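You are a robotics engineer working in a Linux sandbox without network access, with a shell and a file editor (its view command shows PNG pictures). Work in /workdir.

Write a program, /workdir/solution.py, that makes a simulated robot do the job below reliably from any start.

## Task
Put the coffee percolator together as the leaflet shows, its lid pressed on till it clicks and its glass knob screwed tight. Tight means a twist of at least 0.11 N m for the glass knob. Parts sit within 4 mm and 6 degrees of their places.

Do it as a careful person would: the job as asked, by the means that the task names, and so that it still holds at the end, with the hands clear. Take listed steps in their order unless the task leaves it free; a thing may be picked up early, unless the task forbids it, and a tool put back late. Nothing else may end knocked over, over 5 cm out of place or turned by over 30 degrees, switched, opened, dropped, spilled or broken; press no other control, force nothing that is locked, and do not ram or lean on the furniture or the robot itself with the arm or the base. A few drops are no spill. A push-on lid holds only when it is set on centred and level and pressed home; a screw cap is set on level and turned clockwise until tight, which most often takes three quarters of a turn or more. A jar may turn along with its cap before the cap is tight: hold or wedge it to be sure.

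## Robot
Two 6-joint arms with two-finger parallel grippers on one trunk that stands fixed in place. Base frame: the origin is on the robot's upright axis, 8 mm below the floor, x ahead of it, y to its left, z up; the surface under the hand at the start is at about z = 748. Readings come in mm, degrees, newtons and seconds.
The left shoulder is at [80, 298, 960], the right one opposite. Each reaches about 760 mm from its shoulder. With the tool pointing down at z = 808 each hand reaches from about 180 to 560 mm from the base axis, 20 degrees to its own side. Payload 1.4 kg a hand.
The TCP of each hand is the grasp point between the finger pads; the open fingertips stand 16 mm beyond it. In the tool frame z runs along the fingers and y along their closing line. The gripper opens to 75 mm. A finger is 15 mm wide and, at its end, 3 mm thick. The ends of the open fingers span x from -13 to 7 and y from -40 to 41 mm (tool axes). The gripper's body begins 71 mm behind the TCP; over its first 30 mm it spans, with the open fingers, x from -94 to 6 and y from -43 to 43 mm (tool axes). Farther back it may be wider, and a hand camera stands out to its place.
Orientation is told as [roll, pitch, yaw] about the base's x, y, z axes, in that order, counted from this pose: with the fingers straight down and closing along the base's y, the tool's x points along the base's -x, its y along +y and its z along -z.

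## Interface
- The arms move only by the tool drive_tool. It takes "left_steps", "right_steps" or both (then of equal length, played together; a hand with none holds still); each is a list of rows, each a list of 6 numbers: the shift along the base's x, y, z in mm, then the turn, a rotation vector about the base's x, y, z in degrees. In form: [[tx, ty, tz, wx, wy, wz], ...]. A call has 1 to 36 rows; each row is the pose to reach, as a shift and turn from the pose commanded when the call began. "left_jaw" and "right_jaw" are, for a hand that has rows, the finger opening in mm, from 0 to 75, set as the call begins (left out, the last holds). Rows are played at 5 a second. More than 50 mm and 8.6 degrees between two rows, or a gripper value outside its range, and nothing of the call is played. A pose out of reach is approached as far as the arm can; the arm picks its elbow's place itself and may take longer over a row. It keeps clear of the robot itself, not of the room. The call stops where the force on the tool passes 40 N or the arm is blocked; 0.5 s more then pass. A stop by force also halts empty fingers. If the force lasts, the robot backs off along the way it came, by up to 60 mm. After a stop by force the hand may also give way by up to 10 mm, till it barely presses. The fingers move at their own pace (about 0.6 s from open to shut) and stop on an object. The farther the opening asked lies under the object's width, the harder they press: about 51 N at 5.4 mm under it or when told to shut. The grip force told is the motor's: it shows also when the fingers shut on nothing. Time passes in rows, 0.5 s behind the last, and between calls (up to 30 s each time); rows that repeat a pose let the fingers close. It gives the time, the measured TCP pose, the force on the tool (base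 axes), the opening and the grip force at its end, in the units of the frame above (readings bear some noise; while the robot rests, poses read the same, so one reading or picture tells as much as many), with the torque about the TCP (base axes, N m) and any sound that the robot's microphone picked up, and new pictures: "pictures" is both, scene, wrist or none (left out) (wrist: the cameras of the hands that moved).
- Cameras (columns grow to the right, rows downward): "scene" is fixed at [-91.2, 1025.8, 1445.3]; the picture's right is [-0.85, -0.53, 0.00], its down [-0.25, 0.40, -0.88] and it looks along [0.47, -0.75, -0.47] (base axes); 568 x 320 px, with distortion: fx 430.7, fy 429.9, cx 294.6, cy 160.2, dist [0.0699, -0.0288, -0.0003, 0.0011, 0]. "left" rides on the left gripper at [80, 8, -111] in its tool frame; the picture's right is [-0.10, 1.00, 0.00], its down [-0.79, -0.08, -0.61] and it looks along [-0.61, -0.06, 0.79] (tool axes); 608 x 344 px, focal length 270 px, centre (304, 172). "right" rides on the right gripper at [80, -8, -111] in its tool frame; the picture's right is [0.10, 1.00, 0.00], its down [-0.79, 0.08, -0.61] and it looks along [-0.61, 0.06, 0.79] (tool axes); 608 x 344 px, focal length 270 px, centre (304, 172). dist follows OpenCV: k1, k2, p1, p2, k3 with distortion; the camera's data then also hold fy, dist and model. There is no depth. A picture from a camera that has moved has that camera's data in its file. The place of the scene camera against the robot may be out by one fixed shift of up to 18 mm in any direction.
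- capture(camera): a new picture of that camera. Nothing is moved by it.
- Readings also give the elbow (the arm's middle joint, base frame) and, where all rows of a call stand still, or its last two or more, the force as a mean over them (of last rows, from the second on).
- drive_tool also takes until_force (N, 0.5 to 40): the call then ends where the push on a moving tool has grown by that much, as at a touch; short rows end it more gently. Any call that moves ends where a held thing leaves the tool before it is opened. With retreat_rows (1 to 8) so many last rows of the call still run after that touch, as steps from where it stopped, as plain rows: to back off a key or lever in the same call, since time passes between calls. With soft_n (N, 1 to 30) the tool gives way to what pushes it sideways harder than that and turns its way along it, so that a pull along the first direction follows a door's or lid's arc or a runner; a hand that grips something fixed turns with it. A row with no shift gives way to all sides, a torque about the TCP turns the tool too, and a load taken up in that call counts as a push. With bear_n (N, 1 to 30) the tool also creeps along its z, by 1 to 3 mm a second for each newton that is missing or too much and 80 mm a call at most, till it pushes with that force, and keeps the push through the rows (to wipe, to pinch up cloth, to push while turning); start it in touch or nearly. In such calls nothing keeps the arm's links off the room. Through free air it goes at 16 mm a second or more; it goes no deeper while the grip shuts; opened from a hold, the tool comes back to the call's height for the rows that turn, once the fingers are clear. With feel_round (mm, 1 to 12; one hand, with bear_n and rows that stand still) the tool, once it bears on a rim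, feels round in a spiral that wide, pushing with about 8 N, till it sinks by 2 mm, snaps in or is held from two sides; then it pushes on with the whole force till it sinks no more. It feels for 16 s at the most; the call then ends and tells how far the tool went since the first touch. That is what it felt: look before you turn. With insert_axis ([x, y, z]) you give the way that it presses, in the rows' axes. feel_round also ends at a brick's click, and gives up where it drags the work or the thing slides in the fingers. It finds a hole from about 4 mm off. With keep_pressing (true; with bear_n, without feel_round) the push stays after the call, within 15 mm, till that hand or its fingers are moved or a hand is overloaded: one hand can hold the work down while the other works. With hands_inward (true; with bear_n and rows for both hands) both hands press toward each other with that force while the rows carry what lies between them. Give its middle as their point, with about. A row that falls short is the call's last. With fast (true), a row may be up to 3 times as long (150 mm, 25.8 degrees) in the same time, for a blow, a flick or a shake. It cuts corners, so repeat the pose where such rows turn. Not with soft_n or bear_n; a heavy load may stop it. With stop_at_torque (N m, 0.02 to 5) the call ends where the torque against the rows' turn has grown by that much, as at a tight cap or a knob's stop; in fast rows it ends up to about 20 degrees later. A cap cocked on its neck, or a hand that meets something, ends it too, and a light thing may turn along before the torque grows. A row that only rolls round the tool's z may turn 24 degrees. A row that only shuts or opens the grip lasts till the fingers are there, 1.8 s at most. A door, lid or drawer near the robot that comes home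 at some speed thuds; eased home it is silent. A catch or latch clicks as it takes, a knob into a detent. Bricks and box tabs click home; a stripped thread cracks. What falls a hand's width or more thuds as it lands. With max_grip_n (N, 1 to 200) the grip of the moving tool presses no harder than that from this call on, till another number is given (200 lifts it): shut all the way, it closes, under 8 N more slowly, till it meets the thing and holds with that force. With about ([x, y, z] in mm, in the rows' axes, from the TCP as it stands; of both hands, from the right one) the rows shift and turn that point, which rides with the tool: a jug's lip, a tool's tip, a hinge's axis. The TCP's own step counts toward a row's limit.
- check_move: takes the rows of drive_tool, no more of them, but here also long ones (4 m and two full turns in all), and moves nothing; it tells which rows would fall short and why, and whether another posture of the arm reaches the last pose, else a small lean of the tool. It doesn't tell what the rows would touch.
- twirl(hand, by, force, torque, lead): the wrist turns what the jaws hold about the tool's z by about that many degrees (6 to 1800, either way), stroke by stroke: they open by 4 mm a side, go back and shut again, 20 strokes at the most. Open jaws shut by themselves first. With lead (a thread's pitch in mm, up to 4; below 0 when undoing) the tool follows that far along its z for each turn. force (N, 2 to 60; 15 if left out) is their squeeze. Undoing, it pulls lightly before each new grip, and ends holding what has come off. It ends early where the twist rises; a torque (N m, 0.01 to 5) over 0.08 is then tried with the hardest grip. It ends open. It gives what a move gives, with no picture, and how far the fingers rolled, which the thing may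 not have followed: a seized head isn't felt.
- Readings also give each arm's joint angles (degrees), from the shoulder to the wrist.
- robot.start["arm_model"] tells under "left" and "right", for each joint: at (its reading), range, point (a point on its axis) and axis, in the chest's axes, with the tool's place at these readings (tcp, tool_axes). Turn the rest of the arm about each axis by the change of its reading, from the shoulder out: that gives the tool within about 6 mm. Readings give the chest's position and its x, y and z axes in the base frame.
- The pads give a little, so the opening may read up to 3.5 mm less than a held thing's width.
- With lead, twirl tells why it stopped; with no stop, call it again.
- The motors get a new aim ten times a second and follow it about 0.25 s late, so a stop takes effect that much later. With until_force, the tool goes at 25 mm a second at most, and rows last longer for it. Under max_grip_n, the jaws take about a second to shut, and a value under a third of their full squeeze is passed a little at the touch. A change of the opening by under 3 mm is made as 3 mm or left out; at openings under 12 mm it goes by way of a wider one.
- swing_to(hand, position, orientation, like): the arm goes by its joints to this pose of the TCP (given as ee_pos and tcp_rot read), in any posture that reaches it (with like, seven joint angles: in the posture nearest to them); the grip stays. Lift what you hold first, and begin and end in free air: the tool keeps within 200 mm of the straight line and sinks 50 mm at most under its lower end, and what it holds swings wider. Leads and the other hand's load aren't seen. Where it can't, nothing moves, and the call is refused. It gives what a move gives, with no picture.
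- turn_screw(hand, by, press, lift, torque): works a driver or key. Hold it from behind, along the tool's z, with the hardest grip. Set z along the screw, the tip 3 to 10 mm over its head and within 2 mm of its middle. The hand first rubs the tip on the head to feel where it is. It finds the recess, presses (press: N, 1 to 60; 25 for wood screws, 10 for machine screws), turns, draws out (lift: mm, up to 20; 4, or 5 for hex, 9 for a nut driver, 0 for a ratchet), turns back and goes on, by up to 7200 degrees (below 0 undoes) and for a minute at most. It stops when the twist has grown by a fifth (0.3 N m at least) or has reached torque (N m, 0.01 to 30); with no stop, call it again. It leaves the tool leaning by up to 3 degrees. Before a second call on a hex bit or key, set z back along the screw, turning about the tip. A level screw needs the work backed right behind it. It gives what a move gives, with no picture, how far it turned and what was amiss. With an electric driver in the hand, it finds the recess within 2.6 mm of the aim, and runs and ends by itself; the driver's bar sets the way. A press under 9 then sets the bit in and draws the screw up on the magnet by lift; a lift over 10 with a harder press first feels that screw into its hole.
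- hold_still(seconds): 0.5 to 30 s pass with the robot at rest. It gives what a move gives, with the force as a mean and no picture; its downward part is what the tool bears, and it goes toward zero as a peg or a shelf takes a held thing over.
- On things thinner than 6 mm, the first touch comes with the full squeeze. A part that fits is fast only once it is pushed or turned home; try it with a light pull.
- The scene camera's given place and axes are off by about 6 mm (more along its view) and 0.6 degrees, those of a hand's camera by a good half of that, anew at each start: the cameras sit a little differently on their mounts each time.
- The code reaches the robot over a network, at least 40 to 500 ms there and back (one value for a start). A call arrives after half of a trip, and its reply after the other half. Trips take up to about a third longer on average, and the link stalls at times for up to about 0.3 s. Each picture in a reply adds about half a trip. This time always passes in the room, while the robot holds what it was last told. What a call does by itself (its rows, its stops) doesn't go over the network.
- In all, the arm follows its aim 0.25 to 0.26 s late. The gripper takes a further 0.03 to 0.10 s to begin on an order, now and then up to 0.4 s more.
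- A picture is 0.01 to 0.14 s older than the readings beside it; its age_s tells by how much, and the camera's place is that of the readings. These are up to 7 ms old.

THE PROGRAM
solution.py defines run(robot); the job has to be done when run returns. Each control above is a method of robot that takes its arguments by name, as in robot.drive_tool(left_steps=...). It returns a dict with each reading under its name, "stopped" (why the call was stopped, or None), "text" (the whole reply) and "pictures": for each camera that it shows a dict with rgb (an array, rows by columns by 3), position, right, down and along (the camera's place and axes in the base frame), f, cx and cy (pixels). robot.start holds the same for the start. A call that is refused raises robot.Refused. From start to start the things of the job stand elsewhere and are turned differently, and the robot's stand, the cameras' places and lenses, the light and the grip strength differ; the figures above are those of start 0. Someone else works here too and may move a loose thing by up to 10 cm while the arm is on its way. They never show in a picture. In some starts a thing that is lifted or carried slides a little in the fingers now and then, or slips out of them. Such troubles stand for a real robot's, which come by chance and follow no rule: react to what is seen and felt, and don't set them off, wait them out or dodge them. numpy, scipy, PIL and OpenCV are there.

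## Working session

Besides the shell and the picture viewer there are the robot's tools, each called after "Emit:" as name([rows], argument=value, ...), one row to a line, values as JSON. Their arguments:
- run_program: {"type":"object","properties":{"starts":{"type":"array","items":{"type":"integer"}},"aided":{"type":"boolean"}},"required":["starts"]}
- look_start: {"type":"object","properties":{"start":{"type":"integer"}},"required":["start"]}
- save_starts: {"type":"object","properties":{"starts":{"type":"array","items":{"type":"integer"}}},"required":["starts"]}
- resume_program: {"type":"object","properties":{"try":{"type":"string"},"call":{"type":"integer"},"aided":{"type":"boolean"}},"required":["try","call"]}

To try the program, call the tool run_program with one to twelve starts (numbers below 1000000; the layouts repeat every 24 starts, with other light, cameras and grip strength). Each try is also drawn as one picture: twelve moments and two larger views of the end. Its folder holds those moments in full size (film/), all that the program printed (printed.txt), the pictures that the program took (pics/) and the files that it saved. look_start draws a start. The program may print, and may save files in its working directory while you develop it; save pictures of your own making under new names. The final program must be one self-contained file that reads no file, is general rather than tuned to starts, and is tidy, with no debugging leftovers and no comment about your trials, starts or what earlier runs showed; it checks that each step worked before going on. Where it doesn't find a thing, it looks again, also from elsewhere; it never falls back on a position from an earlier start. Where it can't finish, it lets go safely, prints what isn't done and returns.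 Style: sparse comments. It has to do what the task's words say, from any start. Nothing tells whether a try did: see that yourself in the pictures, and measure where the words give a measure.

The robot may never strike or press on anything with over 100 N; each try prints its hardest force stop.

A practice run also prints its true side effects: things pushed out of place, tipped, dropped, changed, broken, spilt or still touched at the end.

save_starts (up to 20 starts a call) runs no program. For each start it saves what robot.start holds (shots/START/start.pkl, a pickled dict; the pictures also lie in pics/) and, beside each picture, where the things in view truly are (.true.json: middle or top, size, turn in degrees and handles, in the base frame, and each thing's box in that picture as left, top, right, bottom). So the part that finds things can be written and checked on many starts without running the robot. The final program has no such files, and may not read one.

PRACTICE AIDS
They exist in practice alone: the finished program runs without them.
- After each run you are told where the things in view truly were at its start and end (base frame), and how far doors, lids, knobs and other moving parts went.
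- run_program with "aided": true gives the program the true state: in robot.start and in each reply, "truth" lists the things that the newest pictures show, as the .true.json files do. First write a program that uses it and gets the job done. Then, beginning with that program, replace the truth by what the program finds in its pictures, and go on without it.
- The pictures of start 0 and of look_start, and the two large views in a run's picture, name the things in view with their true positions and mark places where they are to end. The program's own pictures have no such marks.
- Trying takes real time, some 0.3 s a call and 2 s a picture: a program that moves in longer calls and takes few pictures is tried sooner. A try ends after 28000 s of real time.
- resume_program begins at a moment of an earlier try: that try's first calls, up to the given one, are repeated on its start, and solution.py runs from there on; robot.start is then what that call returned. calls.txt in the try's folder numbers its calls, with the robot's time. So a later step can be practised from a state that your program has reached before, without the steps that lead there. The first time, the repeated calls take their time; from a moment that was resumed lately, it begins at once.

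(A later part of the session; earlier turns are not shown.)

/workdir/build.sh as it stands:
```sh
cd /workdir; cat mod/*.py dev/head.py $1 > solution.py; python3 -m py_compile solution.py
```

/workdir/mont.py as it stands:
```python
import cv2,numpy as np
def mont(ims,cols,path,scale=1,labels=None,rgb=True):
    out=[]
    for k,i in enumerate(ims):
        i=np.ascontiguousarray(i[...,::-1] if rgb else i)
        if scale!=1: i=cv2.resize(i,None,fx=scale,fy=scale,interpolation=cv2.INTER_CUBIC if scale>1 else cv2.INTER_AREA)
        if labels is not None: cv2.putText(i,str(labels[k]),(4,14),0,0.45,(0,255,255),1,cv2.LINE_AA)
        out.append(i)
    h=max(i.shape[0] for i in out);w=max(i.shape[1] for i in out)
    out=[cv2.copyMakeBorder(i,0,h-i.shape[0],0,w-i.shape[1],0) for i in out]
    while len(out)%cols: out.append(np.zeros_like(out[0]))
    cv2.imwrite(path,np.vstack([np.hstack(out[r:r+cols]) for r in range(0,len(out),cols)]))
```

Emit:
run_program(starts=[240,241,242,243,244,245,246,247,248,249,250,251], aided=false)

```text
start 240: the program ran to its end; ended at 701 s after 444 calls; force stops 0; side effects: none; picture: runs/044_start240/film.png
truly, at the start (base frame, mm): percolator pot middle [516.0, 197.0, 810.0], turned 87.0 degrees; pump stem middle [650.0, 265.0, 814.0], turned -135.0 degrees; stem spring middle [445.0, 356.0, 745.0], turned 36.0 degrees; mesh filter middle [353.0, 350.0, 752.0], turned -1.0 degrees; spreader plate middle [641.0, -140.0, 742.0], turned 65.0 degrees; seal ring middle [449.0, -15.0, 739.0], turned -97.0 degrees; percolator lid middle [466.0, -188.0, 754.0], turned 129.0 degrees; glass knob middle [376.0, -59.0, 751.0], turned -144.0 degrees; rubber grommet middle [449.0, -403.0, 742.0], turned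 -86.0 degrees; rubber grommet middle [453.0, -455.0, 742.0], turned -86.0 degrees; burner thumb nut middle [458.0, -512.0, 741.0], turned -86.0 degrees; large burner cap middle [533.0, -386.0, 739.0], turned -86.0 degrees; large flame ring middle [535.0, -475.0, 740.0], turned -86.0 degrees; cover thumb nut middle [356.0, 511.0, 741.0], turned -86.0 degrees; panel cover middle [535.0, 469.0, 767.0], turned 4.0 degrees; large burner head middle [542.0, -563.0, 746.0], turned -86.0 degrees
truly, at the end (base frame, mm): percolator pot middle [360.0, 114.0, 810.0], turned 91.0 degrees; seal ring middle [361.0, 102.0, 901.0], turned -87.0 degrees; percolator lid middle [360.0, 102.0, 896.0], turned 158.0 degrees; glass knob middle [360.0, 102.0, 921.0], turned -140.0 degrees; cover thumb nut middle [356.0, 511.0, 741.0], turned -86.0 degrees; rubber grommet middle [449.0, -403.0, 742.0], turned -86.0 degrees; rubber grommet middle [453.0, -455.0, 742.0], turned -86.0 degrees; burner thumb nut middle [458.0, -512.0, 741.0], turned -86.0 degrees; cover thumb nut middle [351.0, 586.0, 741.0], turned -86.0 degrees; panel cover middle [535.0, 469.0, 767.0], turned 4.0 degrees; large burner cap middle [533.0, -386.0, 739.0], turned -86.0 degrees; large flame ring middle [535.0, -475.0, 740.0], turned -86.0 degrees; large burner head middle [542.0, -563.0, 746.0], turned -86.0 degrees
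The percolator is assembled.

start 241: the program ran to its end; ended at 1061 s after 718 calls; force stops 0; side effects: none; picture: runs/044_start241/film.png
truly, at the start (base frame, mm): percolator pot middle [616.0, 92.0, 820.0], turned -77.0 degrees; pump stem middle [465.0, 58.0, 823.0], turned 141.0 degrees; stem spring middle [374.0, 140.0, 755.0], turned 149.0 degrees; coffee basket middle [509.0, 265.0, 765.0], turned 166.0 degrees; mesh filter middle [362.0, 267.0, 761.0], turned 157.0 degrees; spreader plate middle [620.0, -122.0, 752.0], turned 90.0 degrees; seal ring middle [428.0, 157.0, 749.0], turned 121.0 degrees; percolator lid middle [442.0, -160.0, 764.0], turned -169.0 degrees; glass knob middle [363.0, 51.0, 760.0], turned -9.0 degrees; cover thumb nut middle [370.0, 484.0, 751.0], turned -88.0 degrees; panel cover middle [547.0, 436.0, 776.0], turned 2.0 degrees; cover thumb nut middle [367.0, 559.0, 751.0], turned -88.0 degrees
truly, at the end (base frame, mm): percolator pot middle [352.0, -51.0, 820.0], turned -148.0 degrees; seal ring middle [360.0, -41.0, 922.0], turned 60.0 degrees; percolator lid middle [363.0, -44.0, 906.0], turned -150.0 degrees; glass knob middle [363.0, 51.0, 760.0], turned -9.0 degrees; rubber grommet middle [431.0, -433.0, 751.0], turned -88.0 degrees; rubber grommet middle [433.0, -485.0, 751.0], turned -88.0 degrees; burner thumb nut middle [436.0, -542.0, 751.0], turned -88.0 degrees; large burner cap middle [516.0, -418.0, 749.0], turned -88.0 degrees; panel cover middle [547.0, 436.0, 776.0], turned 2.0 degrees; large flame ring middle [514.0, -508.0, 749.0], turned -88.0 degrees; large burner head middle [518.0, -595.0, 756.0], turned -88.0 degrees; drip bowl middle [640.0, -408.0, 751.0],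 turned -88.0 degrees
Setback: stopped in row 5 (left hand): the held thing left the tool; the commanded pose is now the measured one
Setback: the seal ring does not sit right
Setback: the seal ring does not sit right
Setback: the seal ring does not sit right
Setback: the seal ring does not sit right
Setback: the seal ring does not sit right
Not fitted: seal ring, knob

start 242: the program ran to its end; ended at 887 s after 515 calls; force stops 0; side effects: none; picture: runs/044_start242/film.png
truly, at the start (base frame, mm): percolator pot middle [490.0, -73.0, 812.0], turned 9.0 degrees; pump stem middle [556.0, 93.0, 816.0], turned -23.0 degrees; stem spring middle [288.0, -274.0, 747.0], turned -76.0 degrees; coffee basket middle [357.0, 196.0, 757.0], turned -12.0 degrees; mesh filter middle [329.0, 7.0, 754.0], turned -176.0 degrees; spreader plate middle [541.0, -206.0, 744.0], turned -85.0 degrees; seal ring middle [379.0, 96.0, 741.0], turned -93.0 degrees; percolator lid middle [396.0, -226.0, 756.0], turned -83.0 degrees; glass knob middle [351.0, -99.0, 753.0], turned 10.0 degrees; cover thumb nut middle [311.0, 384.0, 743.0], turned -87.0 degrees; panel cover middle [489.0, 337.0, 769.0], turned 3.0 degrees
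truly, at the end (base frame, mm): percolator pot middle [475.0, -16.0, 812.0], turned 4.0 degrees; seal ring middle [462.0, -17.0, 903.0], turned -106.0 degrees; percolator lid middle [462.0, -17.0, 898.0], turned -78.0 degrees; glass knob middle [462.0, -17.0, 923.0], turned -27.0 degrees; panel cover middle [489.0, 337.0, 769.0], turned 3.0 degrees; rubber grommet middle [378.0, -533.0, 744.0], turned -87.0 degrees; large burner cap middle [462.0, -518.0, 741.0], turned -87.0 degrees; rubber grommet middle [380.0, -585.0, 744.0], turned -87.0 degrees; fuse panel middle [474.0, 556.0, 788.0], turned -87.0 degrees; burner thumb nut middle [383.0, -641.0, 743.0], turned -87.0 degrees; large flame ring middle [462.0, -607.0, 742.0], turned -87.0 degrees; drip bowl middle [587.0, -507.0, 743.0], turned -87.0 degrees
Setback: the pot is not where it was
The percolator is assembled.

start 243: the program ran to its end; ended at 1087 s after 763 calls; force stops 0; side effects: none; picture: runs/044_start243/film.png
truly, at the start (base frame, mm): percolator pot middle [571.0, -86.0, 812.0], turned 28.0 degrees; pump stem middle [691.0, 80.0, 816.0], turned -103.0 degrees; stem spring middle [428.0, -134.0, 747.0], turned -141.0 degrees; coffee basket middle [440.0, 206.0, 757.0], turned -12.0 degrees; mesh filter middle [410.0, 43.0, 754.0], turned -174.0 degrees; spreader plate middle [689.0, -275.0, 744.0], turned 55.0 degrees; seal ring middle [396.0, -187.0, 741.0], turned -6.0 degrees; percolator lid middle [503.0, -284.0, 756.0], turned 112.0 degrees; glass knob middle [507.0, 98.0, 753.0], turned -95.0 degrees; cover thumb nut middle [466.0, 354.0, 743.0], turned -94.0 degrees
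truly, at the end (base frame, mm): percolator pot middle [507.0, -27.0, 812.0], turned 20.0 degrees; pump stem middle [496.0, -31.0, 820.0], turned -120.0 degrees; coffee basket middle [496.0, -31.0, 847.0], turned -37.0 degrees; mesh filter middle [495.0, -31.0, 847.0], turned -174.0 degrees; spreader plate middle [498.0, -42.0, 900.0], turned 96.0 degrees; seal ring middle [396.0, -187.0, 741.0], turned -6.0 degrees; percolator lid middle [503.0, -284.0, 756.0], turned 112.0 degrees; glass knob middle [507.0, 98.0, 753.0], turned -95.0 degrees; rubber grommet middle [420.0, -563.0, 744.0], turned -94.0 degrees; rubber grommet middle [416.0, -615.0, 744.0], turned -94.0 degrees; large burner cap middle [506.0, -559.0, 741.0], turned -94.0 degrees; panel cover middle [636.0, 286.0, 769.0], turned -4.0 degrees; burner thumb nut middle [412.0, -672.0, 743.0], turned -94.0 degrees
Setback: the plate does not go on
Setback: the plate is not to be seen in its place
Setback: the plate is not to be seen in its place
Setback: the plate is not to be seen in its place
Setback: the plate is not to be seen in its place
Not fitted: plate, lid, seal ring, knob

start 244: the program ran to its end; ended at 791 s after 476 calls; force stops 0; side effects: none; picture: runs/044_start244/film.png
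truly, at the start (base frame, mm): percolator pot middle [600.0, -39.0, 809.0], turned -154.0 degrees; pump stem middle [729.0, 110.0, 812.0], turned -126.0 degrees; stem spring middle [427.0, -214.0, 744.0], turned -80.0 degrees; coffee basket middle [583.0, 153.0, 754.0], turned 9.0 degrees; mesh filter middle [444.0, 175.0, 750.0], turned 130.0 degrees; spreader plate middle [682.0, -278.0, 741.0], turned -119.0 degrees; seal ring middle [397.0, -26.0, 738.0], turned -120.0 degrees; percolator lid middle [465.0, -325.0, 753.0], turned 106.0 degrees; glass knob middle [405.0, -97.0, 749.0], turned 106.0 degrees; rubber grommet middle [403.0, -523.0, 740.0], turned -96.0 degrees
truly, at the end (base frame, mm): percolator pot middle [411.0, 56.0, 809.0], turned -162.0 degrees; spreader plate middle [422.0, 60.0, 871.0], turned -76.0 degrees; seal ring middle [422.0, 60.0, 900.0], turned -155.0 degrees; percolator lid middle [423.0, 60.0, 895.0], turned 145.0 degrees; glass knob middle [423.0, 60.0, 919.0], turned 82.0 degrees; cover thumb nut middle [469.0, 393.0, 740.0], turned -96.0 degrees; rubber grommet middle [403.0, -523.0, 740.0], turned -96.0 degrees; cover thumb nut middle [476.0, 468.0, 740.0], turned -96.0 degrees; rubber grommet middle [397.0, -575.0, 740.0], turned -96.0 degrees; large burner cap middle [488.0, -521.0, 738.0], turned -96.0 degrees; burner thumb nut middle [392.0, -632.0, 740.0], turned -96.0 degrees; large flame ring middle [474.0, -609.0, 738.0], turned -96.0 degrees; panel cover middle [638.0, 321.0, 765.0], turned -6.0 degrees
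Setback: the knob is not where it was
The percolator is assembled.

start 245: the program ran to its end; ended at 877 s after 474 calls; force stops 0; side effects: none; picture: runs/044_start245/film.png
truly, at the start (base frame, mm): percolator pot middle [495.0, -147.0, 816.0], turned -8.0 degrees; pump stem middle [703.0, 98.0, 819.0], turned 156.0 degrees; stem spring middle [417.0, 129.0, 751.0], turned -104.0 degrees; coffee basket middle [547.0, 7.0, 761.0], turned 127.0 degrees; mesh filter middle [528.0, 150.0, 757.0], turned 86.0 degrees; spreader plate middle [693.0, -213.0, 748.0], turned 164.0 degrees; seal ring middle [702.0, -111.0, 745.0], turned 89.0 degrees; percolator lid middle [534.0, -307.0, 760.0], turned 76.0 degrees; glass knob middle [378.0, -344.0, 756.0], turned -150.0 degrees; cover thumb nut middle [459.0, 407.0, 747.0], turned -94.0 degrees; cover thumb nut middle [453.0, 332.0, 747.0], turned -94.0 degrees; rubber grommet middle [404.0, -638.0, 747.0], turned -94.0 degrees; spares holder middle [479.0, 606.0, 750.0], turned -94.0 degrees; burner thumb nut middle [399.0, -695.0, 747.0], turned -94.0 degrees; large burner cap middle [493.0, -581.0, 745.0], turned -94.0 degrees; large flame ring middle [482.0, -670.0, 745.0], turned -94.0 degrees
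truly, at the end (base frame, mm): percolator pot middle [399.0, -89.0, 816.0], turned 2.0 degrees; seal ring middle [386.0, -90.0, 907.0], turned 90.0 degrees; percolator lid middle [386.0, -90.0, 902.0], turned 93.0 degrees; glass knob middle [386.0, -90.0, 926.0], turned -118.0 degrees; rubber grommet middle [408.0, -586.0, 747.0], turned -94.0 degrees; rubber grommet middle [404.0, -638.0, 747.0], turned -94.0 degrees; large burner cap middle [493.0, -581.0, 745.0], turned -94.0 degrees; spares holder middle [479.0, 606.0, 750.0], turned -94.0 degrees; panel cover middle [623.0, 264.0, 772.0], turned -4.0 degrees; burner thumb nut middle [399.0, -695.0, 747.0], turned -94.0 degrees
Setback: the pot is not where it was
The percolator is assembled.

start 246: the program ran to its end; ended at 765 s after 453 calls; force stops 0; side effects: none; picture: runs/044_start246/film.png
truly, at the start (base frame, mm): percolator pot middle [573.0, -56.0, 819.0], turned -19.0 degrees; pump stem middle [678.0, 258.0, 823.0], turned -94.0 degrees; stem spring middle [421.0, 62.0, 754.0], turned -62.0 degrees; coffee basket middle [517.0, 212.0, 764.0], turned -161.0 degrees; mesh filter middle [378.0, 289.0, 761.0], turned 158.0 degrees; spreader plate middle [579.0, -211.0, 751.0], turned -87.0 degrees; seal ring middle [548.0, 88.0, 748.0], turned 54.0 degrees; percolator lid middle [388.0, -205.0, 763.0], turned 4.0 degrees; glass knob middle [316.0, 11.0, 760.0], turned -161.0 degrees; rubber grommet middle [400.0, -476.0, 751.0], turned -90.0 degrees; cover thumb nut middle [382.0, 442.0, 750.0], turned -90.0 degrees; cover thumb nut middle [383.0, 517.0, 750.0], turned -90.0 degrees; rubber grommet middle [400.0, -528.0, 751.0], turned -90.0 degrees; burner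 thumb nut middle [400.0, -585.0, 750.0], turned -90.0 degrees; large burner cap middle [485.0, -466.0, 748.0], turned -90.0 degrees; large flame ring middle [480.0, -555.0, 749.0], turned -90.0 degrees
truly, at the end (base frame, mm): percolator pot middle [436.0, -86.0, 819.0], turned -19.0 degrees; seal ring middle [424.0, -82.0, 910.0], turned 30.0 degrees; percolator lid middle [424.0, -82.0, 905.0], turned 23.0 degrees; glass knob middle [424.0, -82.0, 930.0], turned 177.0 degrees; cover thumb nut middle [382.0, 442.0, 750.0], turned -90.0 degrees; rubber grommet middle [400.0, -476.0, 751.0], turned -90.0 degrees; rubber grommet middle [400.0, -528.0, 751.0], turned -90.0 degrees; large burner cap middle [485.0, -466.0, 748.0], turned -90.0 degrees; panel cover middle [557.0, 386.0, 776.0], turned 0.0 degrees; burner thumb nut middle [400.0, -585.0, 750.0], turned -90.0 degrees; large flame ring middle [480.0, -555.0, 749.0], turned -90.0 degrees; large burner head middle [479.0, -643.0, 755.0], turned -90.0 degrees; drip bowl middle [611.0, -462.0, 750.0], turned -90.0 degrees; fuse panel middle [553.0, 606.0, 795.0], turned -90.0 degrees
Setback: the spring is not where it was
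The percolator is assembled.

start 247: the program ran to its end; ended at 752 s after 455 calls; force stops 0; side effects: none; picture: runs/044_start247/film.png
truly, at the start (base frame, mm): percolator pot middle [559.0, 49.0, 809.0], turned 4.0 degrees; pump stem middle [628.0, 299.0, 812.0], turned -54.0 degrees; stem spring middle [349.0, 106.0, 744.0], turned -129.0 degrees; coffee basket middle [505.0, 238.0, 754.0], turned 117.0 degrees; mesh filter middle [357.0, 322.0, 750.0], turned 77.0 degrees; spreader plate middle [638.0, -91.0, 741.0], turned -84.0 degrees; seal ring middle [298.0, 199.0, 738.0], turned -98.0 degrees; percolator lid middle [483.0, -127.0, 753.0], turned 117.0 degrees; glass knob middle [391.0, 41.0, 749.0], turned 84.0 degrees; rubber grommet middle [444.0, -420.0, 740.0], turned -87.0 degrees; rubber grommet middle [447.0, -472.0, 740.0], turned -87.0 degrees; burner thumb nut middle [450.0, -529.0, 740.0], turned -87.0 degrees; large burner cap middle [528.0, -404.0, 738.0], turned -87.0 degrees; large flame ring middle [528.0, -493.0, 738.0], turned -87.0 degrees; cover thumb nut middle [366.0, 496.0, 740.0], turned -87.0 degrees; panel cover middle [544.0, 451.0, 765.0], turned 3.0 degrees
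truly, at the end (base frame, mm): percolator pot middle [517.0, 79.0, 809.0], turned -15.0 degrees; seal ring middle [505.0, 82.0, 900.0], turned -45.0 degrees; percolator lid middle [504.0, 82.0, 895.0], turned 136.0 degrees; glass knob middle [504.0, 82.0, 919.0], turned 104.0 degrees; cover thumb nut middle [366.0, 496.0, 740.0], turned -87.0 degrees; rubber grommet middle [444.0, -420.0, 740.0], turned -87.0 degrees; rubber grommet middle [447.0, -472.0, 740.0], turned -87.0 degrees; cover thumb nut middle [362.0, 571.0, 740.0], turned -87.0 degrees; burner thumb nut middle [450.0, -529.0, 740.0], turned -87.0 degrees; large burner cap middle [528.0, -404.0, 738.0], turned -87.0 degrees; panel cover middle [544.0, 451.0, 765.0], turned 3.0 degrees; large flame ring middle [528.0, -493.0, 738.0], turned -87.0 degrees; large burner head middle [533.0, -581.0, 745.0], turned -87.0 degrees
The percolator is assembled.

start 248: the program ran to its end; ended at 635 s after 427 calls; force stops 0; side effects: none; picture: runs/044_start248/film.png
truly, at the start (base frame, mm): percolator pot middle [609.0, 73.0, 816.0], turned 8.0 degrees; pump stem middle [650.0, 308.0, 819.0], turned 147.0 degrees; stem spring middle [603.0, 181.0, 751.0], turned -1.0 degrees; coffee basket middle [465.0, 257.0, 761.0], turned -85.0 degrees; mesh filter middle [336.0, 222.0, 758.0], turned -120.0 degrees; spreader plate middle [610.0, -95.0, 748.0], turned -108.0 degrees; seal ring middle [328.0, 19.0, 745.0], turned 153.0 degrees; percolator lid middle [450.0, -207.0, 760.0], turned 79.0 degrees; glass knob middle [363.0, 131.0, 757.0], turned 2.0 degrees; cover thumb nut middle [363.0, 506.0, 747.0], turned -88.0 degrees; panel cover middle [539.0, 456.0, 772.0],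 turned 2.0 degrees; cover thumb nut middle [360.0, 581.0, 747.0], turned -88.0 degrees; rubber grommet middle [417.0, -412.0, 747.0], turned -88.0 degrees
truly, at the end (base frame, mm): percolator pot middle [478.0, 42.0, 816.0], turned -22.0 degrees; seal ring middle [467.0, 46.0, 907.0], turned 161.0 degrees; percolator lid middle [466.0, 47.0, 902.0], turned 102.0 degrees; glass knob middle [466.0, 47.0, 927.0], turned 13.0 degrees; rubber grommet middle [417.0, -412.0, 747.0], turned -88.0 degrees; rubber grommet middle [418.0, -464.0, 747.0], turned -88.0 degrees; burner thumb nut middle [420.0, -521.0, 747.0], turned -88.0 degrees; large burner cap middle [501.0, -398.0, 745.0], turned -88.0 degrees; panel cover middle [539.0, 456.0, 772.0], turned 2.0 degrees; large flame ring middle [499.0, -487.0, 745.0], turned -88.0 degrees; large burner head middle [502.0, -575.0, 752.0], turned -88.0 degrees; drip bowl middle [626.0, -389.0, 747.0], turned -88.0 degrees
The percolator is assembled.

start 249: the program ran to its end; ended at 264 s after 166 calls; force stops 0; side effects: none; picture: runs/044_start249/film.png
truly, at the start (base frame, mm): percolator pot middle [510.0, 354.0, 810.0], turned -111.0 degrees; pump stem middle [302.0, 414.0, 813.0], turned 25.0 degrees; stem spring middle [526.0, 534.0, 745.0], turned 138.0 degrees; coffee basket middle [344.0, 156.0, 755.0], turned -61.0 degrees; mesh filter middle [223.0, 319.0, 751.0], turned -42.0 degrees; spreader plate middle [643.0, 252.0, 742.0], turned 129.0 degrees; seal ring middle [356.0, 286.0, 739.0], turned 46.0 degrees; percolator lid middle [543.0, 33.0, 754.0], turned -149.0 degrees; glass knob middle [420.0, 93.0, 750.0], turned -63.0 degrees; panel cover middle [245.0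, 578.0, 766.0], turned 43.0 degrees; cover thumb nut middle [79.0, 499.0, 741.0], turned -47.0 degrees; rubber grommet middle [726.0, -154.0, 741.0], turned -47.0 degrees; rubber grommet middle [761.0, -192.0, 741.0], turned -47.0 degrees; burner thumb nut middle [800.0, -234.0, 741.0], turned -47.0 degrees
truly, at the end (base frame, mm): percolator pot middle [474.0, 202.0, 810.0], turned 180.0 degrees; pump stem middle [488.0, 203.0, 817.0], turned -62.0 degrees; stem spring middle [526.0, 534.0, 745.0], turned 138.0 degrees; coffee basket middle [344.0, 156.0, 755.0], turned -61.0 degrees; mesh filter middle [223.0, 319.0, 751.0], turned -42.0 degrees; spreader plate middle [643.0, 252.0, 742.0], turned 129.0 degrees; seal ring middle [356.0, 286.0, 739.0], turned 46.0 degrees; percolator lid middle [543.0, 33.0, 754.0], turned -149.0 degrees; glass knob middle [420.0, 93.0, 750.0], turned -63.0 degrees; panel cover middle [245.0, 578.0, 766.0], turned 43.0 degrees; cover thumb nut middle [79.0, 499.0, 741.0], turned -47.0 degrees
Setback: the spring was not found
Setback: the spring was not found
Setback: the spring was not found
Setback: the spring was not found
Setback: the spring was not found
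Not fitted: spring, basket, filter, plate, lid, seal ring, knob

start 250: the program ran to its end; ended at 726 s after 526 calls; force stops 0; side effects: none; picture: runs/044_start250/film.png
truly, at the start (base frame, mm): percolator pot middle [534.0, 40.0, 807.0], turned 99.0 degrees; pump stem middle [670.0, 37.0, 811.0], turned -23.0 degrees; stem spring middle [409.0, 131.0, 742.0], turned -167.0 degrees; coffee basket middle [472.0, 245.0, 752.0], turned -76.0 degrees; mesh filter middle [346.0, 296.0, 749.0], turned -156.0 degrees; spreader plate middle [629.0, -115.0, 739.0], turned -89.0 degrees; seal ring middle [397.0, 51.0, 736.0], turned 153.0 degrees; percolator lid middle [479.0, -168.0, 751.0], turned 140.0 degrees; glass knob middle [355.0, 146.0, 748.0], turned 91.0 degrees; rubber grommet middle [488.0, -458.0, 739.0], turned -83.0 degrees; cover thumb nut middle [358.0, 451.0, 738.0], turned -83.0 degrees; rubber grommet middle [493.0, -510.0, 739.0], turned -83.0 degrees; panel cover middle [538.0, 417.0, 764.0], turned 7.0 degrees; burner thumb nut middle [500.0, -567.0, 738.0], turned -83.0 degrees; large burner cap middle [571.0, -438.0, 736.0], turned -83.0 degrees; cover thumb nut middle [349.0, 526.0, 738.0], turned -83.0 degrees
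truly, at the end (base frame, mm): percolator pot middle [398.0, -53.0, 807.0], turned 33.0 degrees; seal ring middle [388.0, -61.0, 898.0], turned 179.0 degrees; percolator lid middle [388.0, -60.0, 893.0], turned 146.0 degrees; glass knob middle [388.0, -60.0, 918.0], turned 52.0 degrees; rubber grommet middle [488.0, -458.0, 739.0], turned -83.0 degrees; panel cover middle [538.0, 417.0, 764.0], turned 7.0 degrees; rubber grommet middle [493.0, -510.0, 739.0], turned -83.0 degrees; large burner cap middle [571.0, -438.0, 736.0], turned -83.0 degrees; burner thumb nut middle [500.0, -567.0, 738.0], turned -83.0 degrees; large flame ring middle [576.0, -527.0, 737.0], turned -83.0 degrees; fuse panel middle [508.0, 635.0, 783.0], turned -83.0 degrees
The percolator is assembled.

start 251: the program ran to its end; ended at 759 s after 450 calls; force stops 0; side effects: none; picture: runs/044_start251/film.png
truly, at the start (base frame, mm): percolator pot middle [593.0, -104.0, 815.0], turned 171.0 degrees; pump stem middle [403.0, -86.0, 819.0], turned 65.0 degrees; stem spring middle [703.0, 70.0, 750.0], turned 68.0 degrees; coffee basket middle [533.0, 46.0, 761.0], turned -108.0 degrees; mesh filter middle [379.0, 105.0, 757.0], turned 27.0 degrees; spreader plate middle [667.0, -264.0, 747.0], turned 127.0 degrees; seal ring middle [523.0, -293.0, 744.0], turned -107.0 degrees; percolator lid middle [377.0, -282.0, 759.0], turned 88.0 degrees; glass knob middle [390.0, -175.0, 756.0], turned 77.0 degrees; cover thumb nut middle [374.0, 291.0, 746.0], turned -88.0 degrees; panel cover middle [550.0, 242.0, 772.0], turned 2.0 degrees; cover thumb nut middle [371.0, 366.0, 746.0], turned -88.0 degrees
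truly, at the end (base frame, mm): percolator pot middle [496.0, -105.0, 815.0], turned 120.0 degrees; seal ring middle [503.0, -116.0, 907.0], turned -97.0 degrees; percolator lid middle [503.0, -116.0, 902.0], turned 87.0 degrees; glass knob middle [503.0, -116.0, 926.0], turned 59.0 degrees; panel cover middle [550.0, 242.0, 772.0], turned 2.0 degrees; fuse panel middle [538.0, 462.0, 791.0], turned -88.0 degrees; rubber grommet middle [429.0, -626.0, 747.0], turned -88.0 degrees; large burner cap middle [514.0, -612.0, 744.0], turned -88.0 degrees; rubber grommet middle [431.0, -678.0, 747.0], turned -88.0 degrees
The percolator is assembled.
```

View /workdir/runs/044_start241/film.png

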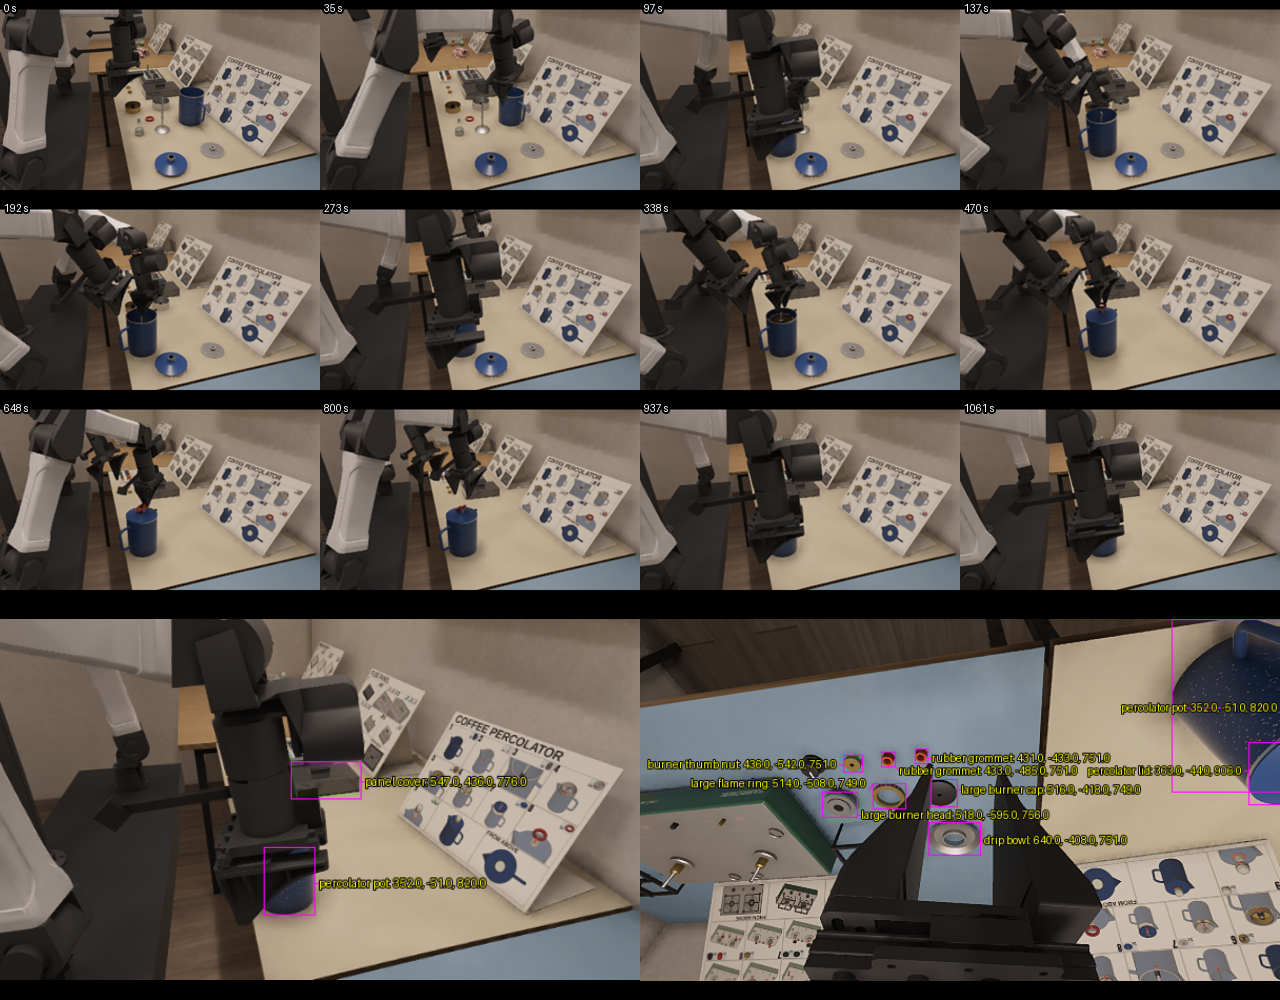

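View /workdir/runs/044_start243/film.png

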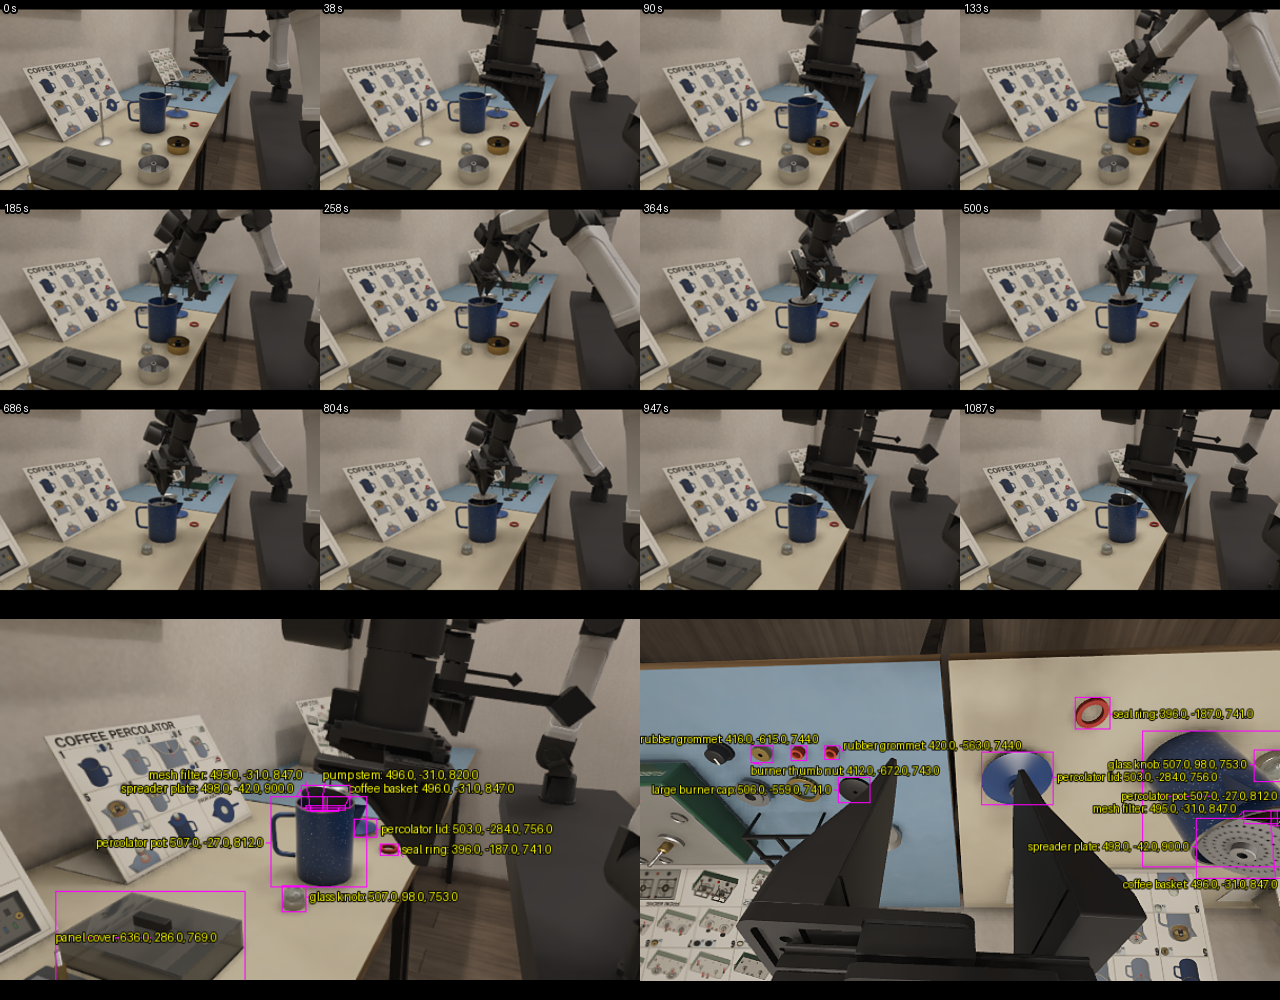

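View /workdir/runs/044_start249/film.png

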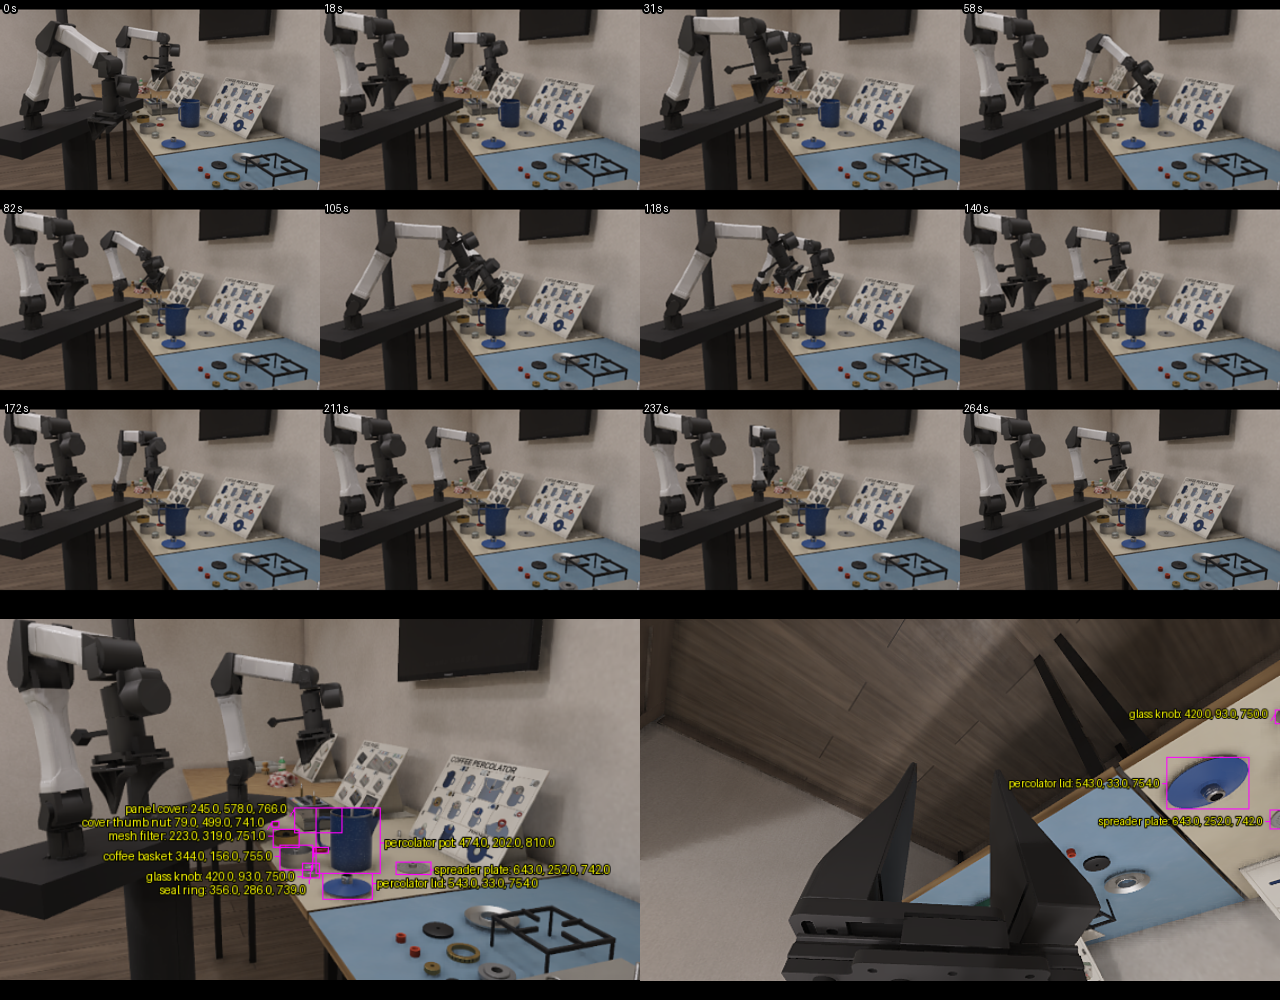

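```bash
cd /workdir; cp solution.py final_044.py; cp -r mod mod_044; ls runs/044_start241; ls runs/044_start241/pics | wc -l; head -5 runs/044_start241/calls.txt; cat runs/044_start241/printed.txt; cat dev/lib.py; cat dev/layouts.py
```

```text
calls.txt
film
film.png
pics
printed.txt
solution.py
442
1 0.8 s swing_to
2 2.8 s drive_tool
3 3.5 s swing_to
4 6.5 s drive_tool
5 8.3 s drive_tool
Setback: stopped in row 5 (left hand): the held thing left the tool; the commanded pose is now the measured one
Setback: the seal ring does not sit right
Setback: the seal ring does not sit right
Setback: the seal ring does not sit right
Setback: the seal ring does not sit right
Setback: the seal ring does not sit right
Not fitted: seal ring, knob
import os
os.environ['OPENBLAS_NUM_THREADS']='1'
import glob,pickle,sys,time
sys.path.insert(0,'/workdir')
from mont import mont
for _f in sorted(glob.glob('/workdir/mod/*.py')): exec(compile(open(_f).read(),_f,'exec'))
cv2.setNumThreads(1)
np.set_printoptions(precision=2,suppress=True,linewidth=190)
NAMES={'percolator pot':POT,'pump stem':STEM,'stem spring':SPRING,'coffee basket':BASKET,'mesh filter':FILTER,'spreader plate':PLATE,'percolator lid':LID,'seal ring':RING,'glass knob':KNOB}
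def truths(replies):
    T={}
    for r in replies:
        for t in r.get('truth') or []:
            if t['name'] in NAMES:
                s=NAMES[t['name']];T[s]=pose(np.r_[t['centre'][:2],t['foot_top_z'][0]]-direction(t['yaw'])*12*(s is POT),(0,0,t['yaw']))
    return T
def draw(v,things,scale=1,gamma=1):
    im=cv2.resize((255*(v.rgb/255)**gamma).astype('u1'),None,fx=scale,fy=scale,interpolation=cv2.INTER_CUBIC)
    for t in things:
        Z=inv(v.X)@t.X;eye=inv(Z)[:3,3];P,_=t.shape.edges(eye,4*norm(eye)/v.f/scale**.5);x=apply(Z,P);uv=v.project(x);ok=v.clear[v.index(uv)]&(x[:,2]>20)
        for o in things:
            if o is not t: I=inv(o.X)@t.X;ok&=~o.shape.hides(apply(I,P),apply(I,eye))
        for q in (uv[ok]+.5)*scale-.5: cv2.circle(im,tuple(np.round(q*4).astype(int)),2,(0,255,0),-1,cv2.LINE_AA,2)
    return im
def log(*a): pass
def say(*a): print(*[round(float(x),2) if isinstance(x,float) else x for x in a])
def load(run):
    f=open(sorted(glob.glob(f'/workdir/runs/{run}/log.pkl'))[-1],'rb');L=[]
    try:
        while 1: L.append(pickle.load(f))
    except (EOFError,pickle.UnpicklingError): return L
def views_of(run):
    V=[]
    L=[l for l in load(run) if l[0]=='view']
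    first={h:[l for l in L if l[1]==h][0][2] for h in('left','right')}
    for l in L:
        A=[Limb(h,first[h]) for h in('left','right')]
        for a,s in zip(A,l[3]): a.errors,a.mount,a.table_tint=s
        k=l[1]=='right';v=View(l[2],A[k],A[1-k]);v.table=l[4];v.reply=l[2];v.clock=l[2]['clock']
        v.T={NAMES[t['name']]:t for t in l[2].get('truth') or [] if t['name'] in NAMES};V.append(v)
    return V
def tfoot(t,s): return np.r_[t['centre'][:2],t['foot_top_z'][0]]-direction(t['yaw'])*13*(s is POT)
def rzmap(pairs,R,Z0,Z1,step=.25,arc=100,scale=3):
    rs=np.arange(1,R,step);zs=np.arange(Z1,Z0,-step);M=np.zeros((len(zs),len(rs)));N=M+1e-9
    for v,t in pairs:
        Z=inv(v.X)@t.X;eye=inv(Z)[:3,3]
        gx,gy=(cv2.Sobel(v.image,-1,*o,scale=1/8)/v.light[...,None] for o in((1,0),(0,1)))
        for a in bearing(eye)+np.linspace(-arc,arc,41):
            P=rs[None,:,None]*direction(a)+zs[:,None,None]*UP
            uv=v.project(apply(Z,P));n=unit(v.project(apply(Z,P+.1*direction(a+90)))-uv)
            g=[cv2.remap(x,uv.astype('f4'),None,cv2.INTER_CUBIC) for x in(gx,gy)]
            e=norm(g[0]*n[...,1:]-g[1]*n[...,:1],axis=2)-1.5*norm(g[0]*n[...,:1]+g[1]*n[...,1:],axis=2)
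            ok=v.clear[v.index(uv)];M+=np.sign(e)*np.sqrt(abs(e))*ok;N=N+ok
    M=M/(N+5);im=cv2.applyColorMap((np.clip(M/M.max(),0,1)**1.5*255).astype('u1'),cv2.COLORMAP_INFERNO)[...,::-1]
    im=np.ascontiguousarray(cv2.resize(im,None,fx=scale,fy=scale));k=scale/step
    for z in range(int(Z0//5+1)*5,int(Z1),5): cv2.putText(im,str(z),(6,int((Z1-z)*k)+4),0,.35,(255,255,255));cv2.line(im,(0,int((Z1-z)*k)),(5,int((Z1-z)*k)),(255,255,255))
    for r in range(5,int(R),5): cv2.putText(im,str(r),(int((r-1)*k)-5,16),0,.35,(255,255,255));cv2.line(im,(int((r-1)*k),0),(int((r-1)*k),5),(255,255,255))
    cv2.polylines(im,[np.array([((r-1)*k+1,(Z1-z)*k+1) for r,z in pairs[0][1].shape.profile]).astype('i4')],True,(0,255,255))
    return im
def pot_in(v,closed=False,cover=()):
    f=tfoot(v.T[POT],POT);p=Thing(CLOSED_POT if closed else POT,pose(f),(3,3,3,.4,.4,1),False,150)
    seek([v],p,cover);S=fit([v],[p],0,cover,slack=.01)
    return p,quality(S,p),p.top-150*UP-f
def true_thing(v,s,d=0): return Thing(s,pose(np.array(v.T[s]['centre'])-s.height/2*UP+d),(.3,.3,.3,2,2,1),False,s.height/2)
class FakeRobot:
    Refused=KeyError
    def __init__(s,replies): s.replies=list(replies);s.start=s.replies[0]
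    def capture(s,camera):
        r=s.replies.pop(0);assert camera in r['pictures'];return r
def called(*a): pass
def show(*a): pass
def report(*a): LAST[:]=a
def checkpoint(*a): pass
def qs(found): return [(round(float(s.quality),2),s.count) for s in found]
LAST=[]
def cks(run):
    out=[]
    for line in open(f'/workdir/runs/{run}/log.txt'):
        if line.startswith('== ck'):
            w=line.split();out.append((int(w[2]),' '.join(w[3:-1]),float(w[-1])))
    return out
_LOGS={}
def replay(run,call,clock):
    if run not in _LOGS: _LOGS.clear();_LOGS[run]=[l for l in load(run) if l[0]=='view']
    L=_LOGS[run]
    R=[l[2] for l in L if l[2]['clock']>=clock] or [L[-1][2]]
    body=Body(FakeRobot(R))
    class U(pickle.Unpickler):
        def persistent_load(s,k): return body if k=='BODY' else globals()[{'_A':'Assembler'}.get(k,k)]
    return U(open(f'/workdir/runs/{run}/ck_{call}.pkl','rb')).load()
def true_rel(reply,shape):
    T={NAMES[t['name']]:t for t in reply.get('truth') or [] if t['name'] in NAMES}
    if POT not in T or shape not in T: return None
    f=lambda t:np.r_[t['centre'][:2],t['foot_top_z'][0]]
    return f(T[shape])-f(T[POT])+13.3*direction(T[POT]['yaw']),T[shape]['tilt']
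import json,glob,os,numpy as np,pickle
names=['percolator pot','pump stem','stem spring','coffee basket','mesh filter','spreader plate','seal ring','percolator lid','glass knob']
def lay(s):
    T={}
    for c in ['scene','left','right']:
        for t in json.load(open(f'/workdir/shots/{s}/pics/000_{c}.true.json'))['things']: T[t['name']]=t
    return T
S=sorted(int(os.path.basename(d)) for d in glob.glob('/workdir/shots/*'))
if __name__=='__main__':
  for s in S:
    T=lay(s);B=lay(s%24)
    n=[k for k in names if k in T and k in B]
    a=np.array([complex(*B[k]['centre'][:2]) for k in n]);b=np.array([complex(*T[k]['centre'][:2]) for k in n])
    r=((b-b.mean())*np.conj(a-a.mean())).sum();r/=abs(r)
    d={k.split()[-1]:min(abs(complex(*T[k]['centre'][:2])-complex(60,y)) for y in(300,-300)) for k in names if k in T}
    print(s,'rot %.0f res %.0f'%(np.angle(r,1),abs(b-b.mean()-r*(a-a.mean())).max()),'pot',round(d['pot']),{k:round(v) for k,v in d.items() if v>640 and k!='pot'})
```

Emit:
save_starts(starts=[153,177,201,225,249,273,297,321,345,369,393,417])

```text
shots/153: start.pkl, pics/000_scene.true.json, pics/000_right.true.json, pics/000_left.true.json
shots/177: start.pkl, pics/000_scene.true.json, pics/000_right.true.json, pics/000_left.true.json
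shots/201: start.pkl, pics/000_scene.true.json, pics/000_right.true.json, pics/000_left.true.json
shots/225: start.pkl, pics/000_scene.true.json, pics/000_right.true.json, pics/000_left.true.json
shots/249: start.pkl, pics/000_scene.true.json, pics/000_right.true.json, pics/000_left.true.json
shots/273: start.pkl, pics/000_scene.true.json, pics/000_right.true.json, pics/000_left.true.json
shots/297: start.pkl, pics/000_scene.true.json, pics/000_right.true.json, pics/000_left.true.json
shots/321: start.pkl, pics/000_scene.true.json, pics/000_right.true.json, pics/000_left.true.json
shots/345: start.pkl, pics/000_scene.true.json, pics/000_right.true.json, pics/000_left.true.json
shots/369: start.pkl, pics/000_scene.true.json, pics/000_right.true.json, pics/000_left.true.json
shots/393: start.pkl, pics/000_scene.true.json, pics/000_right.true.json, pics/000_left.true.json
shots/417: start.pkl, pics/000_scene.true.json, pics/000_right.true.json, pics/000_left.true.json
```

```bash
cd /workdir && python3 -m dev.layouts | awk '$1%24==9'; grep -n "capture" runs/044_start243/calls.txt | awk '{print $1,$2}' | sed -n '60,140p' | tr '\n' ';'; ls runs/044_start243/pics | sed -n '1,6p'
```

```text
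9 rot 0 res 0 pot 665 {'spring': 679, 'plate': 815, 'lid': 715}
57 rot -45 res 1 pot 555 {'spring': 717}
81 rot -45 res 1 pot 558 {'spring': 686}
105 rot -45 res 1 pot 555 {'spring': 717}
129 rot 0 res 1 pot 453 {}
153 rot -45 res 1 pot 555 {'spring': 717}
177 rot 0 res 0 pot 665 {'spring': 679, 'plate': 815, 'lid': 715}
201 rot -45 res 1 pot 555 {'spring': 717}
225 rot -45 res 1 pot 558 {'spring': 686}
249 rot 0 res 1 pot 453 {}
273 rot 0 res 1 pot 454 {}
297 rot -45 res 1 pot 555 {'spring': 717}
321 rot 0 res 1 pot 453 {}
345 rot 0 res 1 pot 453 {}
369 rot -45 res 1 pot 555 {'spring': 717}
393 rot -45 res 1 pot 558 {'spring': 686}
417 rot 0 res 1 pot 594 {'plate': 746, 'lid': 648}
181:181 309.4;182:182 309.8;186:186 314.9;187:187 315.3;189:189 317.9;190:190 318.4;199:199 338.8;200:200 339.2;202:202 344.2;205:205 348.5;209:209 357.7;210:210 358.2;212:212 361.0;213:213 361.4;215:215 364.1;216:216 364.4;223:223 376.3;224:224 376.7;239:239 400.7;240:240 401.2;248:248 416.1;249:249 416.5;252:252 420.3;253:253 420.7;255:255 423.3;256:256 423.7;263:263 435.0;264:264 435.4;282:282 463.2;283:283 463.6;291:291 478.3;292:292 478.7;299:299 487.4;300:300 487.8;302:302 490.4;303:303 490.8;305:305 493.6;306:306 494.0;316:316 505.7;317:317 506.1;319:319 507.9;320:320 508.3;322:322 510.9;323:323 511.2;325:325 513.9;326:326 514.3;329:329 517.4;330:330 517.8;332:332 520.4;333:333 520.8;335:335 523.3;336:336 523.7;338:338 525.6;339:339 526.0;341:341 528.6;342:342 529.0;344:344 531.6;345:345 532.0;352:352 539.7;353:353 540.0;355:355 541.8;356:356 542.2;358:358 545.0;359:359 545.3;366:366 556.7;367:367 557.0;375:375 572.1;376:376 572.5;380:380 577.4;381:381 577.8;383:383 580.4;384:384 580.8;386:386 583.4;387:387 583.9;389:389 586.6;390:390 587.0;392:392 589.7;393:393 590.1;396:396 593.0;397:397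 593.4;399:399 596.0;000_left.json
000_left.png
000_right.json
000_right.png
000_scene.json
000_scene.png
```

```bash
cd /workdir && python3 - <<'E'
from dev.ed import sub
sub('40','np.array([180, -520]), np.array([940, 520])','np.array([140, -620]), np.array([940, 620])')
E
sh build.sh
```

```text
(no output)
```

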